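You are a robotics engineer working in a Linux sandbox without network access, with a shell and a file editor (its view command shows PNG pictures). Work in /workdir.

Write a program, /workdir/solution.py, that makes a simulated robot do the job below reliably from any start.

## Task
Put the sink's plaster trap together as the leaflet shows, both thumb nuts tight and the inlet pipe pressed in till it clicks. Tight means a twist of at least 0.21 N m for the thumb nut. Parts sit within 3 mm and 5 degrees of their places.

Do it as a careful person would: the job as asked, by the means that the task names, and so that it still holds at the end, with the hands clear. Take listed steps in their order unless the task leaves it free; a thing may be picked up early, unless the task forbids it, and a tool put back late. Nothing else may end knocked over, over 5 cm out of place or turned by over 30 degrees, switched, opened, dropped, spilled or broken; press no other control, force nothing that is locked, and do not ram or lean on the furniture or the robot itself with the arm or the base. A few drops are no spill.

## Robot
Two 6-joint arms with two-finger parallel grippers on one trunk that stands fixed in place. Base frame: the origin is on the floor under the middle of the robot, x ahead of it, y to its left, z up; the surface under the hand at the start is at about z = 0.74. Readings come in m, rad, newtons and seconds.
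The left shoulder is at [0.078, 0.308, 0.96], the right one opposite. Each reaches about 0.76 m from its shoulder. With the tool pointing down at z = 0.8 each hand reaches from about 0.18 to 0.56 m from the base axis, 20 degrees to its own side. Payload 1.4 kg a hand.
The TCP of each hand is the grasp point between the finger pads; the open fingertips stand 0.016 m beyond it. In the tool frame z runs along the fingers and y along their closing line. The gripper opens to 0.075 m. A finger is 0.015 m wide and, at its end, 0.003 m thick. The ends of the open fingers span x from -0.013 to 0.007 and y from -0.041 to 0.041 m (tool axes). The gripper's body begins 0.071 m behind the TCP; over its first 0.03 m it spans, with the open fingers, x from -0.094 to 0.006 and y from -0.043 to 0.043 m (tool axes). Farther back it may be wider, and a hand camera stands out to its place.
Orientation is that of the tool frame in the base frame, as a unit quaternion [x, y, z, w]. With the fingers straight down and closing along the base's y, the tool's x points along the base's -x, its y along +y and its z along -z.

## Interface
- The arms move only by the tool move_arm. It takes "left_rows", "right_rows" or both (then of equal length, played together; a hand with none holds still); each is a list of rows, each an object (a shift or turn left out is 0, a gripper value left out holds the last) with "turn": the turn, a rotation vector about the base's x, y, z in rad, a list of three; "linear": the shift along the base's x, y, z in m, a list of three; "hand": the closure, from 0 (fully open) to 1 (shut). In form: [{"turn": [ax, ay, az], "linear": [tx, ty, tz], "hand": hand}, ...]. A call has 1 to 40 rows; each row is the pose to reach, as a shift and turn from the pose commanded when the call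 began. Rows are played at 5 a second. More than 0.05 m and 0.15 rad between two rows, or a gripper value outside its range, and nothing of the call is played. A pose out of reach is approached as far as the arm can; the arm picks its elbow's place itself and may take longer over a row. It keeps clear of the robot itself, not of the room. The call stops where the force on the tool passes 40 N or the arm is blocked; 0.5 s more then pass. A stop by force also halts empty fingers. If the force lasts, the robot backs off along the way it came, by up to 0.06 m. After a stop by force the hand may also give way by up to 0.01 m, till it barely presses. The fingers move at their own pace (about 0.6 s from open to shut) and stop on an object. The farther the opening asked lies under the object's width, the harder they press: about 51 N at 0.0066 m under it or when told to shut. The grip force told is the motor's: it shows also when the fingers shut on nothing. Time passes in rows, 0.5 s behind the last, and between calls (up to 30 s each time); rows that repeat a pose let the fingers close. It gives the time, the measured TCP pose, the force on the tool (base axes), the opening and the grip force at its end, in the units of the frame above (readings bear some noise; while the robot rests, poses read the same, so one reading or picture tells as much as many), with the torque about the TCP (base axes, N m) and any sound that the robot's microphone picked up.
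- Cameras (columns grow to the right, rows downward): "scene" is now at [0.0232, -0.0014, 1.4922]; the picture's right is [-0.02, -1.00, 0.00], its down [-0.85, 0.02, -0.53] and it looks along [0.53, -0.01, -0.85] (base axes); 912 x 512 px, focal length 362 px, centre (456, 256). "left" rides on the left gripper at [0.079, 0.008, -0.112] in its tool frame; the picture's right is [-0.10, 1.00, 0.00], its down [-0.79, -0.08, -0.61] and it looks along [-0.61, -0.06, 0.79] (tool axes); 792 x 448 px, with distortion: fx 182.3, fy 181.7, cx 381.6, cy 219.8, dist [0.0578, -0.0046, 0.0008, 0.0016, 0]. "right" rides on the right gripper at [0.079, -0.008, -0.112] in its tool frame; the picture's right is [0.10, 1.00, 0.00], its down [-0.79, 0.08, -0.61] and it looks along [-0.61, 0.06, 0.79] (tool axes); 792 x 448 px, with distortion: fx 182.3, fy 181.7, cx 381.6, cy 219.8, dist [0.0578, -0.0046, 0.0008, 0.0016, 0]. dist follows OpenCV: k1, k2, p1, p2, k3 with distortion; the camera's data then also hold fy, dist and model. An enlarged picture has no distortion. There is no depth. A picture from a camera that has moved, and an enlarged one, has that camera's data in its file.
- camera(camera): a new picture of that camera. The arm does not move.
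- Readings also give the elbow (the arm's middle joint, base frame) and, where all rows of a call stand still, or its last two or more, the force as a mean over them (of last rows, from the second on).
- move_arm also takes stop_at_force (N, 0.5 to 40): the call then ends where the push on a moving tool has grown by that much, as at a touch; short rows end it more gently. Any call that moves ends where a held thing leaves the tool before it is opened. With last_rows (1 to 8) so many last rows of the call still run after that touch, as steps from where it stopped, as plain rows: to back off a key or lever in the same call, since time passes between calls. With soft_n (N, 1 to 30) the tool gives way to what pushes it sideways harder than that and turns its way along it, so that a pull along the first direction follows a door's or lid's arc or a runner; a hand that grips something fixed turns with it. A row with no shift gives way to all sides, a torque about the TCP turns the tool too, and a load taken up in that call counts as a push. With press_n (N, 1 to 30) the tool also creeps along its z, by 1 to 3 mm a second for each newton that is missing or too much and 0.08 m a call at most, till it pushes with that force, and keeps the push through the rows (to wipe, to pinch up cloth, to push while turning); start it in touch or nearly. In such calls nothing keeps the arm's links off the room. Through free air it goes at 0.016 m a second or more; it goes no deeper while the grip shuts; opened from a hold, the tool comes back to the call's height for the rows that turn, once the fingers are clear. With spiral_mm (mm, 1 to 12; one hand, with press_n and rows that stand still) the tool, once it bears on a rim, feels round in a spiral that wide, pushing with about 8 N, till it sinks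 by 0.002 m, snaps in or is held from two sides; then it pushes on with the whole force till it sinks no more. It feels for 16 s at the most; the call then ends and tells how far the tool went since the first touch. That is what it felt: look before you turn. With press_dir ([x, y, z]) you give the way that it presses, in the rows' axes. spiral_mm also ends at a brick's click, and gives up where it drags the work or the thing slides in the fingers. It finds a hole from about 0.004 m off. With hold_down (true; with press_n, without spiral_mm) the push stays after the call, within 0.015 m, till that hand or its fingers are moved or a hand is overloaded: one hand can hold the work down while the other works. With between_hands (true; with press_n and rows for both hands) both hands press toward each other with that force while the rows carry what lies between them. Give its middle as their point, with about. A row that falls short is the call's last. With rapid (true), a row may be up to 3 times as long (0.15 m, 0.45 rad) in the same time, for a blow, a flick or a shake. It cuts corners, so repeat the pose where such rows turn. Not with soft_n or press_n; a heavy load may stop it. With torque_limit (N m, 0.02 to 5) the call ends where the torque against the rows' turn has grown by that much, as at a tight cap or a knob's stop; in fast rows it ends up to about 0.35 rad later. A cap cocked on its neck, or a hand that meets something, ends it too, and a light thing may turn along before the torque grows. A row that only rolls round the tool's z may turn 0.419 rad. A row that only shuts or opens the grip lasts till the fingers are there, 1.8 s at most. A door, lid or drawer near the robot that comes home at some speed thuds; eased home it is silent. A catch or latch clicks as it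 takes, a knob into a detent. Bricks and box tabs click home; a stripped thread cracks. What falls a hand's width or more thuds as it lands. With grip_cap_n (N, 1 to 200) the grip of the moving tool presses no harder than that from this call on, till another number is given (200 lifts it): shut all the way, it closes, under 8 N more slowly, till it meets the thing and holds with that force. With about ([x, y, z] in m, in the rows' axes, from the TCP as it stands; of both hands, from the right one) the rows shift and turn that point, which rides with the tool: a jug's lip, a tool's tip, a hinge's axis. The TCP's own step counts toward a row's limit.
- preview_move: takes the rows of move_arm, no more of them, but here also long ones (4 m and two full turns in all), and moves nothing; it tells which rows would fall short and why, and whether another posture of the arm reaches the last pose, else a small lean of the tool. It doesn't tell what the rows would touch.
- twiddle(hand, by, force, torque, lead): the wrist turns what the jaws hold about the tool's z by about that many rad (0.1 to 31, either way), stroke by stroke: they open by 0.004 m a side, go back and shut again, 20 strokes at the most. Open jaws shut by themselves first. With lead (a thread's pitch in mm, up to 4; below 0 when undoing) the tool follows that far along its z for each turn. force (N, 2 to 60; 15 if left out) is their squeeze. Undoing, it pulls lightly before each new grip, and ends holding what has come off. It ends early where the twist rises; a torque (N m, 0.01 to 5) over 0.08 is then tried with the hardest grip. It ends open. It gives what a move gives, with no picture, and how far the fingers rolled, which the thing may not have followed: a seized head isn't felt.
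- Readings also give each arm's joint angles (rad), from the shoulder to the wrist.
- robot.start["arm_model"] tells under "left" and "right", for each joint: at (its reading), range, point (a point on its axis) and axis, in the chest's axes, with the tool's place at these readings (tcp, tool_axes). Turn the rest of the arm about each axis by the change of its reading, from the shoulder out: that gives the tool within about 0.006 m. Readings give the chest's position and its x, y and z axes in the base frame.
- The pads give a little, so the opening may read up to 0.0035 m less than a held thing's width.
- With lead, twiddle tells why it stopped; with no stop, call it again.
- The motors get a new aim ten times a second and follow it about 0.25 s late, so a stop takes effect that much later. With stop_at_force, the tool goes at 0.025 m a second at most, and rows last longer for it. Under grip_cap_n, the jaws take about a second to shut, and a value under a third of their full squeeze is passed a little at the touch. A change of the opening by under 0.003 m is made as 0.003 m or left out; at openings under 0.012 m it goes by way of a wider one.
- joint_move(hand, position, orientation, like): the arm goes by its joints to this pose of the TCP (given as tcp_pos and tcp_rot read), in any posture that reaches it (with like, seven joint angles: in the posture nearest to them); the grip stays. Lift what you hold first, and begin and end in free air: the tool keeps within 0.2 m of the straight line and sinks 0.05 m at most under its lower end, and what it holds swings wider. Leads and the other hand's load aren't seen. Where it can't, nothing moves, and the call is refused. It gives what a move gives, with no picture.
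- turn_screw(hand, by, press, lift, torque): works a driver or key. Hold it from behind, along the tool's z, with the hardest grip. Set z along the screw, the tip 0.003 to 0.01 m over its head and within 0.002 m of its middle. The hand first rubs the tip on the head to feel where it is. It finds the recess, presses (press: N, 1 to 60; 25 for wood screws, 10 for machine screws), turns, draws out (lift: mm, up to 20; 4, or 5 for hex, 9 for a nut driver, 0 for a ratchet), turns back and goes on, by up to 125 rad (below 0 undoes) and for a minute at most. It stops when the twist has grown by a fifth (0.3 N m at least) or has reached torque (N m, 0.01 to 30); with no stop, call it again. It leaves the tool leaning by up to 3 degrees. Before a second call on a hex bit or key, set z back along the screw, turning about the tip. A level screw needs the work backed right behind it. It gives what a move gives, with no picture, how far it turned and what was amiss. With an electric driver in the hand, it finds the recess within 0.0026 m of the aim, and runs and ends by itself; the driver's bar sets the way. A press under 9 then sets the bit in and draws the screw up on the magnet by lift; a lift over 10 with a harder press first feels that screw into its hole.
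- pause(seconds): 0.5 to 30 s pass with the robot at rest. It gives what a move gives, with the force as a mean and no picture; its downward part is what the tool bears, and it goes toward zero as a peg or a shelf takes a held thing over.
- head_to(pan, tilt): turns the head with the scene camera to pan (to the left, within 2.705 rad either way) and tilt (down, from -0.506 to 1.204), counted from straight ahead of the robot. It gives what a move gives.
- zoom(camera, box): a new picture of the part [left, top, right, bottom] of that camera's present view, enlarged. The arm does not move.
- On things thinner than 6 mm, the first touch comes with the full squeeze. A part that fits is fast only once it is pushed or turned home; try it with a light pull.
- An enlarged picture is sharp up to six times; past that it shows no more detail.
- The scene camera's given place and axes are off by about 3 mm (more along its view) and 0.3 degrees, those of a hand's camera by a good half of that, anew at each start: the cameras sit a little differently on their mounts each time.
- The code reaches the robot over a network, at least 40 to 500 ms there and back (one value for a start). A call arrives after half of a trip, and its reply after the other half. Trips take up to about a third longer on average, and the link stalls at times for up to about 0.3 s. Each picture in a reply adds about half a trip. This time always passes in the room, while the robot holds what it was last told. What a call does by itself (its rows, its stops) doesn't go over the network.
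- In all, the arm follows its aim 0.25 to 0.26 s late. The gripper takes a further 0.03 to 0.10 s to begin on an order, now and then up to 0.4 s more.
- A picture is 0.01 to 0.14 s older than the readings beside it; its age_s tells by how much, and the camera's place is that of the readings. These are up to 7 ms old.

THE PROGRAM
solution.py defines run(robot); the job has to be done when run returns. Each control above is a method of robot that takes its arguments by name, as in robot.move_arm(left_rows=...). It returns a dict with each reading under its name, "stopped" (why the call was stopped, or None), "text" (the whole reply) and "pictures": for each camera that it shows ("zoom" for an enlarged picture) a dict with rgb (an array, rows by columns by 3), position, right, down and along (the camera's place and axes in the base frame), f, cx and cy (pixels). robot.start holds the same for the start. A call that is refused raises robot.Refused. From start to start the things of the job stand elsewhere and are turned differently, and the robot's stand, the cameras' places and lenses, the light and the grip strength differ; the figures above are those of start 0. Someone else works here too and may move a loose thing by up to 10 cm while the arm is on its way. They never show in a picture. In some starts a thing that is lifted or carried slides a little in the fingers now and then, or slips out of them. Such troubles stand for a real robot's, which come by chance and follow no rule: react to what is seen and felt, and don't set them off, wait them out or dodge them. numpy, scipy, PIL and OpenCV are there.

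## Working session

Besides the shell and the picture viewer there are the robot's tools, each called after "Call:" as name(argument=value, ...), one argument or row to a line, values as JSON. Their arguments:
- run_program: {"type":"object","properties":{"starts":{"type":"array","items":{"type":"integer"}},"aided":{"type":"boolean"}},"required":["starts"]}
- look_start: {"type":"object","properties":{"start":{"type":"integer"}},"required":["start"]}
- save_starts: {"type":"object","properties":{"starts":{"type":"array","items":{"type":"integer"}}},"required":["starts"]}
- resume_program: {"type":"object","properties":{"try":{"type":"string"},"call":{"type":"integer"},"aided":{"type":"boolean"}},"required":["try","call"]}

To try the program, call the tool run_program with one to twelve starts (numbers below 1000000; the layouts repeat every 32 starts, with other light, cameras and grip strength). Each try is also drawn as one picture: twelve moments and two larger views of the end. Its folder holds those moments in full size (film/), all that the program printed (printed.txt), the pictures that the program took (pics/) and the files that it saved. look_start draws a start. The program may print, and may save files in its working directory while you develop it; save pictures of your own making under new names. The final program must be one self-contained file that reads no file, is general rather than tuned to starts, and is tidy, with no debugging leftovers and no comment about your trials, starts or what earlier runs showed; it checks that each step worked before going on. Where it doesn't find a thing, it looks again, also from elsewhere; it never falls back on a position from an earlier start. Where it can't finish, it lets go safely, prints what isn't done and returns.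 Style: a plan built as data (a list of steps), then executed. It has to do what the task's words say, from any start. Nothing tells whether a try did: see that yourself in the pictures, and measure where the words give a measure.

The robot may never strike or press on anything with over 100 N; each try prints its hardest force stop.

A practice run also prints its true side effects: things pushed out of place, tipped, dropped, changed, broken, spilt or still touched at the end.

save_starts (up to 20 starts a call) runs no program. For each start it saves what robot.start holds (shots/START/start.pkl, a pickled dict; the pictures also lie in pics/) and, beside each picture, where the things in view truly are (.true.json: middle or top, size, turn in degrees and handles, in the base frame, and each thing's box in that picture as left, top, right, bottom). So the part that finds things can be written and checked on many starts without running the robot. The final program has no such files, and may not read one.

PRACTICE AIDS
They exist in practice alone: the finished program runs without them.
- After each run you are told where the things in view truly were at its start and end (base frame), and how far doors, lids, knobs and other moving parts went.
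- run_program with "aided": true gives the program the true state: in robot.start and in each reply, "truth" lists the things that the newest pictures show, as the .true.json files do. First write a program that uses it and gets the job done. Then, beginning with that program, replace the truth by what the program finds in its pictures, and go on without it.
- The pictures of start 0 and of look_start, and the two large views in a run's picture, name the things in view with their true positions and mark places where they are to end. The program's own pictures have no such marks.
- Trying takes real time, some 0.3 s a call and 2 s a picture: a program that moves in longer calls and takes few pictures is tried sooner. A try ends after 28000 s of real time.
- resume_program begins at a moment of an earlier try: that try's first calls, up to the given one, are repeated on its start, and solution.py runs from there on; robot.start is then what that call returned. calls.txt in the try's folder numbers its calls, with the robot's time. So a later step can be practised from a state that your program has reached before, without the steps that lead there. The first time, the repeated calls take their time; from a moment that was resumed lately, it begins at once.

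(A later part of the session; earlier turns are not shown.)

View /workdir/runs/032_start3/film.png

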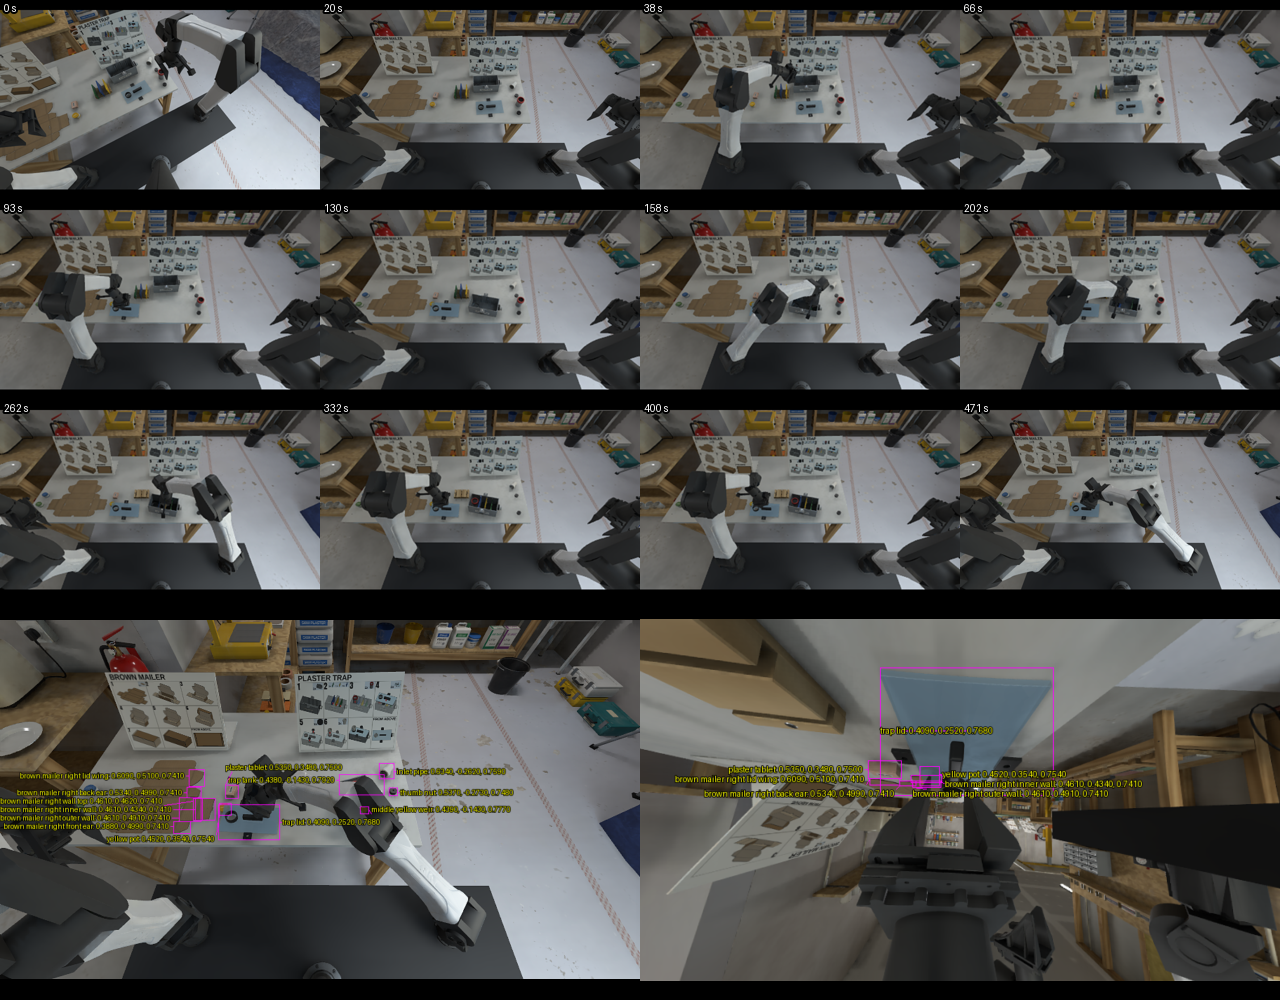

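```bash
cd /workdir; python3 dev/lg.py 032_start3 0 63 -v | cut -c1-420 | head -90; ls runs/032_start3/ov | head -40 | tr '\n' ' '
```

```text
== 032_start3
go #1 l at [189.6 461.6 1040.6] err [-0.3 -2.1 1.1] F [2.3 -0.1 1.3] w 75.0
go #2 r at [188.7 -462.6 1043.2] err [-1.2 1.1 3.7] F [0.1 1.9 -0.7] w 75.0
. #6 scene tank: sup 0.63 shown 1.00 d [-1. 0.9 1. ] r 2.0
. #7 scene blue weir: sup 0.58 shown 1.00 d [0.4 -2.1 -0.7] r 0.7
. #8 scene yellow weir: sup 0.68 shown 1.00 d [2.8 -0. -0.3] r 0.5
. #9 scene green weir: sup 0.49 shown 1.00 d [-0.5 -1.4 -0.6] r 0.4
. #11 scene rack: sup 0.55 shown 0.56 d [0.9 0.2 -0.8] r 0.5
. #12 scene leaflet: sup 0.49 shown 0.92 d [-1.3 1.4 -0.8] r 1.4
. #13 scene leaflet: sup 0.35 shown 0.93 d [-2.5 0.1 -2.8] r 0.4
. #14 scene lid: sup 0.63 shown 1.00 d [0.7 0.6 1.4] r 0.6
. #15 scene basket: sup 0.54 shown 1.00 d [-0.5 0.3 0. ] r 0.2
. #16 scene first nut: sup 0.72 shown 1.00 d [-0.6 -0.1 -0. ] r 0.1
. #17 scene second nut: sup 0.80 shown 1.00 d [-0.1 0.8 0.2] r 0.1
. #18 scene pipe: sup 0.39 shown 1.00 d [-1.3 -0.7 -0.4] r 1.3
. #19 scene pipe: sup 0.07 shown 0.53 d [-0.5 1.3 0.2] r 0.9
. #20 scene pipe: sup 0.13 shown 1.00 d [2.2 -1.9 -0.7] r 9.5
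. #21 scene pipe: sup 0.13 shown 1.00 d [0.2 -0.7 0.9] r 1.4
. #22 scene pipe: sup 0.11 shown 1.00 d [-0.5 -1.3 0.1] r 1.3
. #23 scene pipe: sup 0.05 shown 0.64 d [1.2 -2. 0. ] r 4.9
. #24 scene pipe: sup 0.21 shown 0.27 d [-8.4 3.6 -0.3] r 2.9
. #25 scene pipe: sup 0.12 shown 0.56 d [3.6 -1.8 0.1] r 3.8
WITHDRAW
CHECKPOINT 25
STOCK
 . #26 scene tank: sup 0.61 shown 1.00 d [-0.2 -0.1 0. ] r 0.1
 . #26 scene lid: sup 0.57 shown 1.00 d [-0.4 0.1 0.6] r 0.1
 . #26 scene blue weir: sup 0.61 shown 0.84 d [-0.2 -0.1 -0.3] r 0.1
 . #26 scene yellow weir: sup 0.60 shown 0.84 d [-0.4 -0.1 -0.1] r 0.2
 . #26 scene green weir: sup 0.49 shown 0.83 d [0.5 0.2 -0.1] r 0.1
 . #26 scene green weir: sup 0.49 shown 0.83 d [1. 0.3 -0.3] r 0.2
 . #26 scene basket: sup 0.74 shown 1.00 d [0.4 -0.3 -0.5] r 0.2
 . #26 scene first nut: sup 0.76 shown 1.00 d [0.1 -0.1 -0.3] r 0.0
 . #26 scene second nut: sup 0.77 shown 1.00 d [0.1 -0.1 -0.1] r 0.0
 . #26 scene pipe: sup 0.40 shown 1.00 d [0.1 0.1 -0.3] r 0.3
 . #26 scene pipe: sup 0.40 shown 1.00 d [-0. 0.2 -0.2] r 0.4
known tank(628.5 -44.3 740.1 y-87.0 t0.1) lid(441.1 -68.4 740.1 y-85.6 t0.0) blue weir(554.1 141.9 746.0 y89.6 t0.1) yellow weir(553.8 102.0 746.0 y89.7 t0.2) green weir(553.9 181.6 746.0 y89.6 t0.0) basket(460.6 -281.8 740.0 y-0.1 t0.1) first nut(391.5 -273.2 740.0 y-0.0 t0.0) second nut(539.1 -281.4 740.0 y-0.0 t0.0) pipe(659.3 -288.0 756.0 y142.7 t83.0) rack(554.3 141.9 740.0 y89.5 t0.1) leaflet(759.3 -118.5 739.9
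SURVEY
 go #27 l at [571.1 57.9 889.3] err [-0.2 2.9 -4.4] F [-4. 2.7 0.1] w 40.0
 . #28 left tank: sup 0.59 shown 0.95 d [-2.3 7. -2.9] r 2.5
 go #29 l at [514.3 -44.6 892.6] err [0.3 -0.4 -1. ] F [-1.5 1.3 0.8] w 40.0
 . #30 left tank: sup 0.61 shown 1.00 d [0.1 3.1 1.8] r 0.4
offsets [0.3 0.3 -0.2 -0.7 -0.2 -2. ] base [1.1 -3.8 -0.1 0. -0. -0. ]
go #31 l at [192.5 460.9 1039.1] err [1.7 1.3 -0.7] F [1.8 0.7 1.8] w 40.0
SURVEY
 go #32 r at [570.2 -148.6 887. ] err [-1.1 -5. -6.7] F [-4.5 -0.5 0.1] w 40.0
 . #33 right tank: sup 0.55 shown 1.00 d [-3.8 10.1 -12.8] r 4.1
 go #34 r at [503.2 -8.5 870.9] err [-0.4 2.2 -1.3] F [0.1 -0.1 1.9] w 40.0
 . #35 right tank: sup 0.56 shown 1.00 d [-2.1 1.2 7.5] r 1.2
offsets [-0.6 0. 0.3 -2.2 -1.8 -2.2] base [-6.5 -11.5 -2. -0. -0. -0.1]
go #36 r at [183.4 -477.5 1036.7] err [1.4 -1.9 -2.2] F [1.4 -1. 1.6] w 40.0
HOP left lid take(439.9 -52.5 764.3 y-85.6 t15.0) q[42. 63. 55. 49. 79. -43.] spare 34 -> spot (410.0 245.0 740.0 y-90.0 t0.0) q[5. 32. 113. 31. 75. -85.] spare 160
 TAKE
 go #37 l at [441.4 -53.1 809.6] err [1.5 -0.6 0.2] F [-7.8 8.6 -1.2] w 35.0
 . #38 left lid: sup 0.58 shown 0.95 d [-3.2 -0.6 1.9] r 0.4
 slide #39 l at [439.7 -53. 783.7] err [0.1 -0.3 -0.9] F [-1.1 1.2 1.5] w 35.0
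 . #40 left lid: sup 0.55 shown 0.94 d [-0.3 -0.1 0.2] r 0.2
 slide #41 l at [440.4 -53.9 764.5] err [0.7 -1.3 -0.1] F [1.2 0.5 1.4] w 35.0
 grip #42 l at [440.1 -54.1 763.8] err [0.4 -1.4 -0.8] F [1.7 -1.4 2.4] w 13.7
 LIFT
 slide #43 l at [434.8 -49.7 801.8] err [-4.5 3.2 -13. ] F [-2.7 1.9 -3.2] w 13.7
 . #44 left lid: sup 0.57 shown 0.87 d [1.2 0.1 0.6] r 0.2
 SET_DOWN
 go #45 l at [407.1 259.7 810.9] err [-2.2 0.7 -3.1] F [-0.1 -1.2 0.5] w 13.7
 . #46 left lid: sup 0.58 shown 0.87 d [0. 0. -0.3] r 0.1
 slide #47 l at [414.8 261.6 776.7] err [5.1 2.1 14.9] F [-2.6 0.1 12.9] w 13.7
 RELEASE
 grip #48 l at [415.3 261.2 775.1] err [5.6 1.7 13.3] F [-0.9 -0.7 9.7] w 23.2
 slide #49 l at [409. 261.7 808.9] err [-0.7 2.2 -2.9] F [-0.7 -0.5 -2.6] w 23.5
go #50 l at [191.4 459.9 1039.3] err [-0.3 1.2 -0. ] F [0.6 0.2 -0.6] w 23.5
WITHDRAW
CHECKPOINT 50
STOCK
 . #51 scene tank: sup 0.60 shown 1.00 d [-0.2 -0.1 0.1] r 0.1
 . #51 scene lid: sup 0.13 shown 1.00 d [0.9 2.7 0.7] r 1.8
 . #51 scene lid: sup 0.31 shown 1.00 d [11.6 1.9 1.3] r 3.3
 . #51 scene lid: sup 0.31 shown 1.00 d [11.2 1.3 2. ] r 3.6
 . #51 scene blue weir: sup 0.61 shown 0.85 d [-0.1 -0.1 -0.2] r 0.1
 . #51 scene yellow weir: sup 0.59 shown 0.84 d [-0.3 -0.1 -0.1] r 0.2
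 . #51 scene green weir: sup 0.47 shown 0.83 d [0.4 0.2 -0.1] r 0.2
 . #51 scene green weir: sup 0.48 shown 0.83 d [0.8 0.4 -0.3] r 0.3
 . #51 scene basket: sup 0.74 shown 1.00 d [0.3 -0.2 -0.4] r 0.2
 . #51 scene first nut: sup 0.76 shown 1.00 d [0.1 -0.1 -0.2] r 0.0
 . #51 scene second nut: sup 0.76 shown 1.00 d [0.1 -0.1 -0.1] r 0.0
 . #51 scene pipe: sup 0.39 shown 1.00 d [0. 0.1 -0.3] r 0.2
 . #51 scene pipe: sup 0.39 shown 1.00 d [-0.1 0.3 -0.1] r 0.4
known tank(628.5 -44.3 740.0 y-87.0 t0.1) lid(422.1 247.2 740.1 y-93.3 t0.1) blue weir(554.0 141.9 746.0 y89.6 t0.1) yellow weir(553.6 102.0 746.0 y89.7 t0.2) green weir(553.9 181.6 746.0 y89.6 t0.0) basket(460.8 -281.9 740.0 y-0.3 t0.1) first nut(391.6 -273.3 740.0 y-0.0 t0.0) second nut(539.2 -281.5 740.0 y-0.0 t0.0) pipe(659.4 -288.0 756.0 y142.7 t83.1) rack(554.2 141.9 740.0 y89.6 t0.1) leaflet(759.3 -118.5 739.9
HOP right tank take(554.1 -48.2 824.0 y3.0 t39.9) q[31. 49. 74. 19. 107. 22.] spare 72 -> spot (430.0 -30.0 740.0 y-102.0 t0.0) q[53. 30. 106. 24. 125. 59.] spare 40
 TAKE
 go #52 r at [555.8 -47.1 871.9] err [1.7 1.1 2.9] F [0.6 -1.2 0.8] w 49.0
fits.pkl o0006.jpg o0007.jpg o0008.jpg o0009.jpg o0011.jpg o0012.jpg o0013.jpg o0014.jpg o0015.jpg o0016.jpg o0017.jpg o0018.jpg o0019.jpg o0020.jpg o0021.jpg o0022.jpg o0023.jpg o0024.jpg o0025.jpg o0026.jpg o0028.jpg o0030.jpg o0033.jpg o0035.jpg o0038.jpg o0040.jpg o0044.jpg o0046.jpg o0051.jpg o0053.jpg o0055.jpg o0064.jpg o0066.jpg o0068.jpg o0072.jpg o0074.jpg o0076.jpg o0077.jpg o0082.jpg 
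```

View /workdir/runs/032_start3/ov/o0026.jpg

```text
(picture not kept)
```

```bash
cd /workdir; cat src/c_vision.py; cat dev/tstock.py; cat dev/rec.py
```

```text
# ---------------------------------------------------------------- pictures

DIRECTIONS = 8
COLOURS = ("dark", "pale", "red", "green", "blue", "yellow")


def ramp(value, low, high):
    return np.clip((value - low) / (high - low), 0, 1)


def edge_strength(slope, brightness):
    """How surely a slope of brightness per pixel is an edge, from 0 to 1."""
    contrast = (slope / (0.012 * brightness + 1.2)) ** 2
    return contrast / (contrast + 2) * (contrast > 0.5)


def widen(image, radius, rows=True):
    size = 2 * int(round(radius)) + 1
    kernel = cv2.getStructuringElement(cv2.MORPH_ELLIPSE, (size, size)) if rows else np.ones((1, size))
    return cv2.blur(cv2.dilate(image, kernel), kernel.shape[::-1])


class View:
    """One picture without distortion, with the pose that its camera reported."""

    def __init__(self, camera, picture):
        self.camera = camera
        self.reported = from_axes(*(picture[key] for key in ("right", "down", "along", "position")))
        self.focal = picture["f"]
        self.centre = np.array([picture["cx"], picture["cy"]]) - 0.5
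        self.rgb = cv2.GaussianBlur(np.asarray(picture["rgb"], np.float32), (0, 0), 0.8)
        self.size = np.array(self.rgb.shape[1::-1])

    def pixels(self, C, points):
        """Where points show that are given in a frame with the pose C before the camera."""
        p = apply(C, points)
        return p[..., :2] / np.maximum(p[..., 2:], 0.01) * self.focal + self.centre

    def shows(self, pixels, margin=4):
        return ((pixels > margin) & (pixels < self.size - 1 - margin)).all(-1)

    def outline(self, shape, C, step):
        """Visible edge points of a shape, fewer where an edge is foreshortened, with their pixels and
        the edges' normals in the picture."""
        points, directions = shape.edges(inv(C)[:3, 3], step)
        pixels = self.pixels(C, points)
        along = self.pixels(C, points + directions * 1e-4) - pixels
        length = np.linalg.norm(along, axis=1) + 1e-12
        share = np.minimum(length / (0.6 * np.percentile(length, 90)), 1)
        kept = np.diff(np.floor(np.cumsum(share)), prepend=0) > 0
        return points[kept], pixels[kept], along[kept, ::-1] * (-1, 1) / length[kept, None]

    def edges_across(self, pixels, normals, reach):
        """Offsets and strengths of the edges on a line across each of the pixels."""
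        steps = np.arange(-reach - 2, reach + 3)
        line = pixels[:, None] + normals[:, None] * steps[:, None]
        profile = 0
        for aside in (-2, 0, 2):
            spots = (line + normals[:, None, ::-1] * (-aside, aside)).astype(np.float32)
            profile += cv2.remap(self.rgb, spots, None, cv2.INTER_LINEAR,
                                 borderMode=cv2.BORDER_REPLICATE) / 3
        change = profile[:, 2:] - profile[:, :-2]
        slope = np.sqrt(np.einsum("ijk,ijk->ij", change, change) / 12)
        before, here, after = slope[:, :-2], slope[:, 1:-1], slope[:, 2:]
        peak = (here >= before) & (here > after)
        offsets = steps[2:-2] + peak * 0.5 * (before - after) / np.minimum(before - 2 * here + after, -1e-6)
        return offsets, (peak * edge_strength(here, profile[:, 2:-2, 1])).astype(np.float32)

    def balanced(self):
        """The picture relative to the colour of the table, which is its commonest light one."""
        sample = self.rgb[::8, ::8].reshape(-1, 3)
        order = np.argsort(sample.min(1))
        return self.rgb / np.median(sample[order[len(order) * 6 // 10:len(order) * 9 // 10]], 0)

    def colours(self):
        """How well each pixel belongs to each of the colour classes."""
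        r, g, b = self.balanced().transpose(2, 0, 1)
        light = (r + g + b) / 3 + 0.05
        return np.array([1 - ramp(light, 0.55, 0.9), ramp(light, 0.4, 0.7),
                         ramp((r - np.maximum(g, b)) / light, 0.25, 0.6),
                         ramp((g - np.maximum(r, b)) / light, 0.1, 0.3),
                         ramp((b - np.maximum(r, g)) / light, 0.2, 0.5),
                         ramp((np.minimum(r, g) - b) / light, 0.35, 0.7)], np.float32)

    def slopes(self):
        """Edge strength and the direction of the edge's normal at each pixel."""
        dx, dy = (cv2.Sobel(self.rgb, cv2.CV_32F, *order, scale=1 / 8) for order in ((1, 0), (0, 1)))
        xx, yy, xy = (np.einsum("ijk,ijk->ij", a, b) / 3 for a, b in ((dx, dx), (dy, dy), (dx, dy)))
        return edge_strength(np.sqrt(xx + yy), self.rgb[..., 1]), np.arctan2(2 * xy, xx - yy) / 2


# ---------------------------------------------------------------- fitting a shape to a picture

@dataclass
class Fit:
    """A pose before the camera, what the edges tell about it, and how well they bear it out."""
    C: np.ndarray
    information: np.ndarray
    pull: np.ndarray
    support: float
    shown: float


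def edge_model(view, shape, C, hidden):
    """The edge points in view, and how their pixels move across the edges with a twist of C."""
    points, pixels, normals = view.outline(shape, C, shape.step)
    p = apply(C, points)
    keep = view.shows(pixels) & (p[:, 2] > 0.03) & ~hidden(p)
    points, pixels, normals, p = points[keep], pixels[keep], normals[keep], p[keep]
    scale = view.focal / p[:, 2:]
    across = scale * np.c_[normals, -(normals * p[:, :2]).sum(1) / p[:, 2]] @ C[:3, :3]
    blur = np.hypot(0.7, 0.25 * MM * scale)
    return pixels, normals, np.c_[across, np.cross(points, across)], blur, keep.mean()


def best_twist(view, pixels, normals, jacobian, blur, root):
    """Annealed random search for the twist, of covariance root @ root.T, that meets most edges."""
    rng = np.random.default_rng(0)
    some = rng.permutation(len(pixels))[:220]
    moves = (jacobian[some] @ root).astype(np.float32)
    spread = np.linalg.norm(moves, axis=1).mean()
    reach = int(min(170, 3 * spread + 5))
    strengths = view.edges_across(pixels[some], normals[some], reach)[1]
    starts = np.arange(len(some)) * (2 * reach + 1)
    guesses = np.vstack([np.zeros(6), rng.normal(size=(int(min(4000, 300 * spread)), 6))])
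    finest = max(blur.mean(), 1)
    width = max(spread / 5, finest)
    while True:
        spots = np.clip(guesses.astype(np.float32) @ moves.T + (reach + 0.5), 0, 2 * reach).astype(np.int32)
        met = widen(strengths, width, rows=False).ravel()[spots + starts].mean(1)
        best = guesses[np.argsort(0.006 * (guesses ** 2).sum(1) - met)[:50]]
        if width <= finest:
            return root @ best[0]
        width = max(width / 1.5, finest)
        scatter = np.linalg.cholesky(inv(moves.T @ moves / len(some) / width ** 2 + np.eye(6)))
        guesses = np.vstack([best, np.repeat(best, 30, 0) + rng.normal(size=(1500, 6)) @ scatter.T * 0.7])


def fit_edges(view, shape, expected, covariance, hidden):
    """Fit a shape that is expected at a pose before the camera; None where too little shows."""
    root = np.linalg.cholesky(covariance + 1e-12 * np.eye(6))
    prior, C = inv(root @ root.T), expected
    for share in (1.0, 0.25, 0, 0):
        pixels, normals, jacobian, blur, shown = edge_model(view, shape, C, hidden)
        if len(pixels) < 20:
            return None
        if share:
            C = C @ twist(best_twist(view, pixels, normals, jacobian, blur, root * share))
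            continue
        offsets, strengths = view.edges_across(pixels, normals, int(6 * blur.mean() + 6))
        x, away, rows = np.zeros(6), untwist(inv(expected) @ C), np.arange(len(pixels))
        for slack in (2.0, 1.5, 1.2, 1.0, 1.0):
            weights = strengths * np.exp(-0.5 * ((offsets - (jacobian @ x)[:, None]) / (slack * blur)) ** 2)
            nearest = weights.argmax(1)
            weight, offset = weights[rows, nearest], offsets[rows, nearest]
            trust = weight / (0.6 * blur[:, 0]) ** 2 * min(1, 20 / (weight.sum() + 1e-9))
            information = (jacobian.T * trust) @ jacobian
            x = np.linalg.solve(information + 0.4 * prior, (jacobian.T * trust) @ offset - 0.4 * prior @ away)
        C = C @ twist(x)
    chance = (strengths.mean(1) * 2.5 * blur[:, 0]).mean()
    pull = (jacobian.T * trust) @ (offset - jacobian @ x)
    return Fit(C, information, pull, weight.mean() - 0.5 * chance, shown)


# ---------------------------------------------------------------- searching the table

class Search:
    """Looks for shapes on the table by sliding their colours and edges over one picture."""

    PAD = 160

    def __init__(self, view, camera_pose, region, cell=3 * MM):
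        self.view, self.C, self.region, self.cell = view, inv(camera_pose), region, cell
        middle = np.append(np.mean(region, 0), TABLE)
        radius = max(1, 0.7 * cell * view.focal / apply(self.C, middle)[2])
        strength, normal = view.slopes()
        layers = [widen(strength * np.cos(normal - k * np.pi / DIRECTIONS) ** 8, radius)
                  for k in range(DIRECTIONS)]
        layers = list(layers - 0.7 * np.mean(layers, 0)) + [widen(c, radius / 2) for c in view.colours()]
        self.layers = np.pad(np.array(layers, np.float32), ((0, 0), (self.PAD,) * 2, (self.PAD,) * 2))

    def index(self, pixels, layer=0):
        column, row = np.rint(pixels).astype(np.int32).T
        return (layer * self.layers.shape[1] + row) * self.layers.shape[2] + column

    def score(self, cells, template):
        return self.layers.take(cells[:, None] + template, mode="clip").mean(1)

    def candidates(self, shape, rests, count, tile=0.09):
        """The likeliest poses, best first; rests are the poses it can have at the table's origin."""
        grid = np.arange(-tile / 2, tile / 2, self.cell)
        shifts = np.array(list(product(grid, grid, [0])))
        corners = [np.arange(low + tile / 2, high + tile / 2, tile) for low, high in zip(*self.region)]
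        found = []
        for x, y in product(*corners):
            middle = apply(rests[0], shape.middle) * Z + (x, y, TABLE)
            pixels = self.view.pixels(self.C, middle + shifts)
            shown = np.flatnonzero(self.view.shows(pixels))
            cells, anchor = self.index(pixels[shown] + self.PAD), self.view.pixels(self.C, middle)
            for T in shifted(rests, (x, y, TABLE)) if len(shown) else ():
                tint = np.min([self.score(cells, self.index(
                    self.view.pixels(self.C @ T, points) - anchor, DIRECTIONS + COLOURS.index(colour)))
                    for colour, points in shape.marks.items()], 0)
                likely = np.flatnonzero(tint > 0.55)
                if len(likely):
                    _, pixels, normals = self.view.outline(shape, self.C @ T, 2.5 * shape.step)
                    layer = np.rint(np.arctan2(*normals.T[::-1]) / np.pi * DIRECTIONS).astype(int) % DIRECTIONS
                    score = np.zeros((len(grid),) * 2)
                    score.flat[shown[likely]] = self.score(cells[likely], self.index(pixels - anchor, layer)) * tint[likely]
                    peaks = np.flatnonzero((score == ndimage.maximum_filter(score, 7)) & (score > 0.12))
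                    found += [(score.flat[peak], shifted(T, shifts[peak])) for peak in peaks]
        found.sort(key=lambda item: -item[0])
        chosen = []
        for score, T in found:
            if all(np.linalg.norm(apply(T, shape.middle) - apply(U, shape.middle)) > 4 * self.cell
                   or shape.turn_between(T, U) > 40 * DEG for _, U in chosen):
                chosen.append((score, T))
            if len(chosen) == count:
                break
        return chosen
import os;os.environ['OMP_NUM_THREADS']='1'
import sys,time,pickle,io,contextlib
from trap import *
import trap;trap.FOUND=.3
import hooks,fake
from PIL import Image
hooks.install()
for run in sys.argv[1:]:
    f=fake.Fake('/workdir/runs/'+run);F=Fitter(f);w=F.world;Arm.go=lambda *a,**k:None;t=time.time();buf=io.StringIO()
    with contextlib.redirect_stdout(buf):
        F.begin();w.take_stock()
    open('/tmp/'+run+'.txt','w').write(buf.getvalue())
    print(run,'%.0fs'%(time.time()-t),'missing',[p.name for p in w.parts if p.local is None],'table',w.table[1].ravel()*1000,'clutter',len(w.clutter),'leaflet',w.leaflet.local is not None and hooks.short(w.leaflet.pose()))
    v=w.overview();C=inv(w.camera_pose('scene',v.reported));fr,(lo,hi)=w.table
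    ring=np.vstack([np.linspace(a,b,80) for a,b in(([*lo,0],[lo[0],hi[1],0]),([*lo,0],[hi[0],lo[1],0]),([*hi,0],[lo[0],hi[1],0]),([*hi,0],[hi[0],lo[1],0]))])
    hooks.overlay(v,[(v.outline(p.shape,C@p.pose(),.006)[1],(255,0,255)) for p in w.known()]+[(v.pixels(C@fr,ring),(0,255,0)),(v.pixels(C,w.clutter),(0,0,255))],'/tmp/'+run+'.jpg')
    w.robot=None;pickle.dump(w,open('/tmp/'+run+'.pkl','wb'))
"""Recording and replaying proxies for the robot."""
import pickle,glob,os,numpy as np
from PIL import Image
def strip(r):
    r=dict(r)
    if r.get('pictures'): r['pictures']={k:{a:b for a,b in p.items() if a!='rgb'} for k,p in r['pictures'].items()}
    return r
class Recorder:
    def __init__(s,robot):
        s.robot=robot;s.start=robot.start;s.Refused=robot.Refused;s.f=open('rec.pkl','wb');s.n=0
        pickle.dump(('start',{},strip(robot.start)),s.f)
    def __getattr__(s,name):
        def call(**kw):
            try: r=getattr(s.robot,name)(**kw)
            except s.Refused as e:
                pickle.dump((name,kw,{'refused':str(e)}),s.f);s.f.flush();s.n+=1;raise
            pickle.dump((name,kw,strip(r)),s.f);s.f.flush();s.n+=1;s.last=r
            return r
        return call
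def load(run,rgb=True):
    out=[];f=open(run+'/rec.pkl','rb')
    while True:
        try: out.append(pickle.load(f))
        except EOFError: break
    files=[f for f in sorted(glob.glob(run+'/pics/*.png'),key=lambda f:int(os.path.basename(f).split('_')[0])) if '/000_' not in f]
    need=[p for n,kw,r in out[1:] for p in (r.get('pictures') or {}).values()]
    for p,f in zip(need[::-1],files[::-1]): p['file']=f
    return out
def rgb(p): return np.array(Image.open(p['file']).convert('RGB'))
def filled(r):
    r=dict(r)
    if r.get('pictures'): r['pictures']={k:dict(p,rgb=rgb(p)) if 'file' in p else p for k,p in r['pictures'].items()}
    return r
class Replay:
    """Serves the recorded replies in order; raises StopIteration where the calls part."""
    Refused=RuntimeError
    def __init__(s,run):
        s.L=load('/workdir/runs/'+run);s.k=0;s.n=0;s.start=dict(s.L[0][2])
        if s.start.get('pictures'): s.start['pictures']={c:dict(p,rgb=np.zeros((512,912,3) if c in('scene','zoom') else (448,792,3),np.uint8)) for c,p in s.start['pictures'].items()}
    def __getattr__(s,name):
        def call(**kw):
            s.k+=1;s.n+=1
            if s.k>=len(s.L) or s.L[s.k][0]!=name: raise StopIteration('%d: %s'%(s.n,name))
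            return filled(s.L[s.k][2])
        return call
```

```bash
cd /workdir; cat dev/fake.py; python3 dev/lg.py 032_start5 0 151 | cut -c1-200
```

```text
"""A stand-in robot that serves crops of one logged overview, for testing the finding offline."""
import numpy as np,cv2,rec
class Fake:
    Refused=RuntimeError
    def __init__(s,run):
        L=rec.load(run);s.n=0
        pics=[(n,rec.filled(r)) for n,k,r in L[1:] if r.get('pictures')]
        s.wide=[r for n,r in pics if n=='camera'][0];s.over=[r for n,r in pics if n=='zoom'][0];s.truth=s.over.get('truth')
        s.start=dict([r for n,k,r in L if 't' in r][-1]);s.start['pictures']={c:dict(p,rgb=np.zeros((512,912,3) if c=='scene' else (448,792,3),np.uint8)) for c,p in L[0][2]['pictures'].items()}
    def head_to(s,**k): return s.start
    def camera(s,camera): s.n+=1;return s.wide
    def zoom(s,camera,box):
        s.n+=1;w=s.wide['pictures']['scene'];o=s.over['pictures']['zoom'];k=912/(box[2]-box[0])
        p=dict(w,f=w['f']*k,cx=(w['cx']-box[0])*k,cy=(w['cy']-box[1])*k)
        def warp(q,mode):
            a=p['f']/q['f'];M=np.array([[a,0,p['cx']-.5-a*(q['cx']-.5)],[0,a,p['cy']-.5-a*(q['cy']-.5)]])
            return cv2.warpAffine(q['rgb'],M,(912,512),flags=cv2.INTER_CUBIC),cv2.warpAffine(np.ones((512,912),np.float32),M,(912,512))
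        a,_=warp(w,0);b,m=warp(o,0);p['rgb']=np.where(m[...,None]>.99,b,a)
        return {'pictures':{'zoom':p}}
== 032_start5
. #14 scene leaflet: sup 0.30 shown 0.97 d [-3.1 -5. -0.1] r 1.2
. #18 scene second nut: sup 0.24 shown 1.00 d [1.9 0.9 -0.4] r 0.2
. #19 scene second nut: sup 0.22 shown 1.00 d [-1. -1.6 0.7] r 0.1
. #20 scene second nut: sup 0.16 shown 0.72 d [4.8 -6.7 0.3] r 0.1
. #21 scene second nut: sup 0.22 shown 1.00 d [-6.1 -7.5 -0.1] r 0.1
. #22 scene second nut: sup 0.13 shown 0.72 d [-3.6 1.8 -0.2] r 0.2
. #23 scene second nut: sup 0.17 shown 1.00 d [-1. 0.3 -0.9] r 0.2
. #24 scene second nut: sup 0.10 shown 1.00 d [-3.3 -0.3 -0.9] r 0.3
. #25 scene second nut: sup 0.11 shown 1.00 d [-5.9 -0.4 -0.2] r 0.3
ck 26  . #28 scene second nut: sup 0.22 shown 1.00 d [0.8 1.5 0.1] r 0.1
. #31 left tank: sup 0.47 shown 0.95 d [6.5 -13.1 16.9] r 4.1
. #31 left tank: sup 0.47 shown 0.96 d [6.2 -12.8 17.1] r 4.0
. #36 right tank: sup 0.58 shown 0.98 d [8.2 5.9 11. ] r 3.4
HOP right basket take(511.9 -217.4 816.0 y105.0 t0.0) spare 76 -> spot (285.0 -280.0 740.0 y15.0 t0.0) spare 57
slide #46 r at [511.7 -217. 884.1] err [0. 0. 0.] F [-0.3 -0.3 -2.6] w 0.0 STOP stopped in row 9 (right hand): the held thing left the tool; the commanded pose is now the measured one
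TROUBLE lift the basket is not in the fingers
Trying again: the basket is not in the fingers.
ck 49  HOP left green weir take(398.5 190.4 797.8 y-0.0 t40.0) spare 57 -> seat (535.2 -88.1 789.1 y-88.9 t0.1) spare 41
. #59 left green weir: sup 0.64 shown 0.81 d [3.4 -5. 1.7] r 3.0
go #60 l at [486.5 -87.4 900.9] err [-1. 1.3 0.8] F [-6.4 7.7 -2. ] w 4.0 in tank (53.2 -1.6 109.0 y-0.2 t0.8)
slide #62 l at [484.6 -88.1 878.1] err [-1.9 0.9 -4.7] F [6.6 -7.9 0.6] w 4.0 in tank (53.2 -2.8 86.1 y-0.1 t0.9)
shake #65 l at [488. -89. 867.3] err [1.1 0.1 5.3] F [-4.6 5.7 0. ] w 4.0 in tank (54.7 1.3 76.3 y-0.2 t0.5)
slide #66 l at [485.3 -87.9 887.8] err [-1.5 1.4 0.2] F [-6.4 7.9 -2.9] w 4.0 in tank (53.4 -1.8 96.4 y-0.1 t0.2)
slide #67 l at [486.7 -86.9 886.5] err [-0.3 1.9 4.1] F [-4.4 5.2 -0.8] w 4.0 in tank (52.4 -0.5 95.1 y0.0 t0.4)
shake #70 l at [488.6 -88.9 871.1] err [1.5 -0.3 9.5] F [-1.7 2.9 -0.3] w 4.0 in tank (54.0 2.7 80.8 y0.4 t1.0)
slide #71 l at [486.7 -88.1 890. ] err [-0.7 0.3 3.1] F [-3.7 2.6 -0.4] w 4.0 in tank (53.5 0.0 99.0 y0.2 t0.5)
slide #72 l at [485.5 -88.6 886.7] err [-1.5 0.1 4.3] F [-4.2 5.1 -1.2] w 4.0 in tank (54.1 -1.4 95.5 y0.0 t0.4)
shake #75 l at [485.6 -89.3 867.3] err [-0.6 -0.5 5.5] F [-5.5 7. -0.3] w 4.0 in tank (54.8 0.4 76.4 y0.2 t0.8)
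slide #76 l at [486.6 -86.9 892.1] err [-0.1 1.7 4.9] F [-7.7 8.8 -2.3] w 4.0 in tank (52.1 1.1 100.9 y0.4 t0.6)
slide #77 l at [485.5 -89.3 888. ] err [-0.2 -0.4 5.7] F [1.4 -1.5 0.8] w 4.0 in tank (54.6 0.1 97.0 y0.2 t0.6)
. #78 left green weir: sup 0.48 shown 0.69 d [-11.8 -0.2 -14.4] r 23.2
shake #80 l at [485.4 -88.6 867.1] err [0.1 0.7 5.4] F [0.6 -0.5 0. ] w 4.0 in tank (53.5 1.0 76.3 y0.2 t0.5)
slide #81 l at [485.4 -87.8 894.2] err [-0.2 1.5 7. ] F [-7.2 9.6 -2.6] w 4.0 in tank (52.9 0.8 103.2 y0.3 t0.6)
TROUBLE enter the green weir does not go in
Trying again: the green weir does not go in.
TROUBLE set_down the left arm does not reach the place
Trying again: the left arm does not reach the place.
ck 83  HOP left green weir skew 51 take(199.2 473.7 1035.1 y11.4 t31.3) spare 118 -> seat (535.5 -88.2 789.2 y-88.8 t0.2) spare 37
go #85 l at [485.6 -88.9 901.2] err [0.6 0.4 0.9] F [-3.8 3.8 -1.8] w 4.0 in tank (54.2 0.3 109.7 y-0.1 t0.6)
slide #87 l at [483.2 -88.1 877.7] err [-1.7 1.5 -4.9] F [0.6 0.5 0.8] w 4.0 in tank (52.8 -2.3 85.6 y-0.2 t1.0)
shake #90 l at [487.3 -89.4 867.9] err [2.6 0.3 6.2] F [-3.2 4.7 -0.6] w 4.0 in tank (54.7 3.2 77.2 y0.1 t1.0)
slide #91 l at [484.4 -88. 892.8] err [-0.5 1.9 5.7] F [-2.2 0.7 -0.4] w 4.0 in tank (52.9 -0.1 101.7 y0.1 t0.5)
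slide #92 l at [484.7 -86.8 885.4] err [0. 2.7 3.1] F [-0.7 0.2 0.3] w 4.0 in tank (51.8 -0.1 94.0 y-0.0 t0.5)
shake #95 l at [488.7 -91.6 864. ] err [3.8 -2.4 2.3] F [2.9 -3.6 0.7] w 4.0 in tank (57.0 4.9 73.3 y0.1 t1.2)
. #99 left green weir: sup 0.83 shown 0.14 d [0.4 -2.8 -33.3] r 2.0
. #101 scene green weir: sup 0.44 shown 0.42 d [-0.1 -0.6 -15.9] r 0.2
. #101 scene green weir: sup 0.65 shown 0.26 d [1.5 -27.8 -148.4] r 3.3
off green weir [0.7 -70.8 1.8] True
DONE slide the green weir into its slots #101 21:35:15 cpu 33
ck 101  . #102 scene tank: sup 0.27 shown 1.00 d [-0.2 3.3 0.2] r 0.1
. #102 scene tank: sup 0.58 shown 1.00 d [-1.3 17.5 0.1] r 0.2
HOP left blue weir take(438.1 150.4 817.8 y-0.1 t40.0) spare 105 -> seat (536.4 -9.0 759.2 y-85.9 t0.2) spare 63
go #111 l at [528.9 -7.9 920.4] err [-1.8 0.8 -0.1] F [-2.3 1.2 -1.1] w 4.0 in tank (-29.6 -1.5 108.4 y-0.5 t0.3)
slide #113 l at [529.1 -8.9 902.4] err [-0.7 0.1 -0.5] F [8.5 -6.7 1.7] w 4.0 in tank (-28.3 -1.3 90.4 y-0.2 t0.4)
shake #116 l at [531.1 -8.3 883.9] err [1.3 0.9 2. ] F [-2.9 1.9 -1.1] w 4.0 in tank (-28.6 1.4 72.2 y0.0 t0.3)
. #120 left blue weir: sup 0.84 shown 0.32 d [0.5 -1.2 -24.4] r 1.1
. #122 scene blue weir: sup 0.32 shown 0.34 d [2.4 1.2 -3.7] r 1.7
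. #122 scene blue weir: sup 0.32 shown 0.45 d [-0.8 1.7 -5.3] r 3.0
. #122 scene blue weir: sup 0.31 shown 0.46 d [-0.6 1.7 -5.8] r 3.0
off blue weir [0.9 -21.9 2.3] True
DONE slide the blue weir into its slots #122 21:36:49 cpu 35
ck 122  HOP right yellow weir take(438.7 110.6 807.8 y-0.2 t40.0) spare 57 -> seat (539.2 -49.8 774.5 y-85.9 t0.2) spare 108
go #132 r at [531.5 -49.8 908.5] err [-0. 0.3 -2.2] F [0.5 0.2 0.7] w 4.0 in tank (12.5 -0.4 107.0 y0.1 t0.2)
slide #134 r at [532.1 -50.7 890.7] err [-1.1 0.2 -1.5] F [0.9 1.1 0.9] w 4.0 in tank (13.2 -0.9 89.4 y0.0 t0.2)
shake #137 r at [532.8 -50.8 874.1] err [0.6 0.2 2.7] F [1.4 0.9 0.5] w 4.0 in tank (13.2 1.1 72.7 y0.1 t0.3)
off yellow weir [1.2 -0.6 0.3] True
DONE slide the yellow weir into its slots #143 21:38:12 cpu 37
ck 143  Trying again: there is no way to bring the basket to its place.
ck 144  Trying again: there is no way to bring the basket to its place.
ck 145  Trying again: there is no way to bring the basket to its place.
ck 146  Trying again: there is no way to bring the basket to its place.
ck 147  Trying again: there is no way to bring the basket to its place.
ck 148  Trying again: there is no way to bring the basket to its place.
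ck 149  Trying again: there is no way to bring the basket to its place.
ck 150  Trying again: there is no way to bring the basket to its place.
Traceback (most recent call last):
File "/workdir/dev/hooks.py", line 117, in harness
while steps and steps[0].number<=upto: s=f.complete_one(steps);steps.remove(s);print('DONE',s.name,'#%d'%robot.n,time.strftime('%H:%M:%S'),'cpu %.0f'%time.process_time())
~~~~~~~~~~~~~~^^^^^^^
File "/workdir/dev/trap.py", line 1987, in complete_one
raise Trouble("too many tries")
trap.Trouble: too many tries
```

```bash
cd /workdir; python3 dev/lg.py 032_start6 142 175 -v | cut -c1-200 | grep -v "^ . #143\|known"
```

```text
== 032_start6
 . #142 scene tank: sup 0.55 shown 0.85 d [-0.1 -0.3 0.2] r 0.1
 . #142 scene basket: sup 0.74 shown 0.82 d [0.2 0.8 0.1] r 0.8
off basket [0.7 1. 0.5] True
DONE stand the basket in its ring #142 21:36:50 cpu 42
WITHDRAW
CHECKPOINT 142
STOCK
HOP left lid take(490.6 123.4 765.0 y-7.3 t0.1) q[20. 65. 52. 61. 89. 12.] spare 30 -> seat (335.7 -64.4 824.4 y-166.2 t0.1) q[49. 47. 67. 65. 89. 63.] spare 56
 TAKE
 go #144 l at [494.7 122. 812.2] err [4. -1.4 2.2] F [2.8 -1.4 0.4] w 34.7
 . #145 left lid: sup 0.58 shown 0.91 d [-2. -1.3 0.4] r 1.0
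 slide #146 l at [493.1 121.7 787.8] err [2.8 -1.5 2.8] F [0.8 1.1 1.3] w 34.7
 . #147 left lid: sup 0.58 shown 0.85 d [-0.4 -0.5 0. ] r 0.4
 slide #148 l at [491.9 121.8 766. ] err [1.6 -1.4 1. ] F [1.5 0.3 0.9] w 34.7
 grip #149 l at [491.2 121.9 765.5] err [1.1 -1.2 0.5] F [-2.8 0.9 2.6] w 13.3
 LIFT
 slide #150 l at [487.4 122.9 805.2] err [-2.2 0.1 -9.8] F [7.8 -2. -2.9] w 13.3
 . #151 left lid: sup 0.62 shown 0.64 d [-0.2 -0.1 -0.4] r 1.1
 ENTER
 go #152 l at [315.8 -69.7 885. ] err [-0.9 -1. -10.3] F [0.4 0.7 -0.8] w 13.3 in tank (2.2 0.2 118.4 y-0.4 t1.2)
 . #153 left lid: sup 0.62 shown 0.65 d [0.6 0.2 0.2] r 0.0
 . #153 left tank: sup 0.60 shown 0.09 d [-3.1 -1.6 3.4] r 0.6
 TROUBLE enter the tank is not where it was
Trying again: the tank is not where it was.
WITHDRAW
 slide #154 l at [316.3 -68.3 943.2] err [-0.4 0.3 -2.2] F [-4.4 5.1 -4.6] w 13.3 in tank (1.1 -0.8 176.7 y-0.4 t0.5)
 go #155 l at [190.1 455.9 1035.9] err [-0.6 -0.4 -1.1] F [2. 1.7 0.4] w 13.3
CHECKPOINT 155
STOCK
 . #156 scene tank: sup 0.52 shown 0.85 d [-0.1 -0.3 0. ] r 0.0
 . #156 scene first nut: sup 0.66 shown 1.00 d [-0. 0. -0.2] r 0.1
 . #156 scene second nut: sup 0.62 shown 1.00 d [0.1 0. -0.3] r 0.0
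 . #156 scene pipe: sup 0.56 shown 1.00 d [-0.1 -0.1 -0. ] r 0.0
HOP left lid take(189.8 455.1 1034.8 y51.7 t8.7) q[-52. -11. 100. 81. 90. 0.] spare 140 -> seat (335.7 -64.4 824.4 y-166.2 t0.1) q[49. 47. 67. 65. 89. 63.] spare 55
 ENTER
 go #157 l at [319.4 -68.1 892.6] err [2.1 0.7 -2.8] F [-3.5 4.6 -2. ] w 13.3 in tank (-2.3 -0.2 126.2 y0.2 t0.3)
 . #158 left lid: sup 0.65 shown 0.66 d [-0.4 -0.5 0. ] r 0.2
 . #158 left tank: sup 0.55 shown 0.14 d [2.1 1. -2.2] r 0.7
 TROUBLE enter the tank is not where it was
Trying again: the tank is not where it was.
WITHDRAW
 slide #159 l at [317.6 -67.7 943.6] err [0.3 1.1 -1.8] F [-7. 8. -5.8] w 13.3 in tank (-0.3 -1.0 177.3 y-0.1 t0.2)
 SET_DOWN
 go #160 l at [488.8 124.1 808. ] err [-3. 0.5 -7.9] F [6. -2.1 -1.5] w 13.3
 . #161 left lid: sup 0.61 shown 0.67 d [0.4 -0.5 -0.3] r 0.2
 slide #162 l at [490.6 123.5 766. ] err [-1.2 -0.2 2.1] F [0. -0.5 5.2] w 13.3
 RELEASE
 grip #163 l at [490.3 123.6 765.6] err [-1.4 -0.1 1.7] F [-2.6 0.7 1.6] w 23.4
 slide #164 l at [491.7 122.8 812.5] err [-0. -0.9 -1.3] F [-1.8 0.2 -2.5] w 23.4
 grip #165 l at [493.2 122.4 816. ] err [1.5 -1.3 2.1] F [7.4 -3.2 -1. ] w 35.5
 slide #166 l at [493.9 121.8 868.3] err [2.1 -1.9 4.5] F [1.2 0.4 -0.9] w 35.5
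 go #167 l at [190.1 456.2 1038.7] err [-0.6 0.1 1.7] F [1.8 2. 1.4] w 35.5
CHECKPOINT 167
STOCK
 . #168 scene tank: sup 0.52 shown 0.85 d [-0.1 -0.2 0. ] r 0.0
 . #168 scene lid: sup 0.55 shown 1.00 d [-0.5 -0.7 0. ] r 0.1
 . #168 scene first nut: sup 0.65 shown 1.00 d [0. 0.1 -0.2] r 0.1
 . #168 scene second nut: sup 0.62 shown 1.00 d [0. 0.1 -0.3] r 0.0
 . #168 scene pipe: sup 0.54 shown 1.00 d [-0.1 0. -0.1] r 0.0
HOP left lid take(502.4 121.2 763.0 y-7.2 t30.0) q[22. 42. 100. 8. 97. 13.] spare 140 -> seat (335.7 -64.4 824.4 y-166.2 t0.1) q[58. 37. 84. 47. 118. 70.] spare 40
 TAKE
 go #169 l at [504.7 119.4 811. ] err [2.4 -1.8 3.1] F [-3.8 2.9 0.8] w 35.5
 . #170 left lid: sup 0.58 shown 0.77 d [-1.9 -1.1 -0.8] r 0.6
 slide #171 l at [500.5 121.8 783.6] err [-1.5 0.9 0.8] F [0.6 0.2 0.7] w 35.5
 . #172 left lid: sup 0.53 shown 0.88 d [-0.3 -0.4 -0.3] r 0.3
 slide #173 l at [501.6 120.1 763. ] err [-0.5 -0.7 0.3] F [0.3 0.6 0.4] w 35.5
 grip #174 l at [501.6 120.3 763.1] err [-0.5 -0.5 0.3] F [0.5 -0.1 3. ] w 13.7
 LIFT
 slide #175 l at [495.7 121.8 801.8] err [-6. 1.2 -10.6] F [-0.5 0.5 -3.3] w 13.7
```

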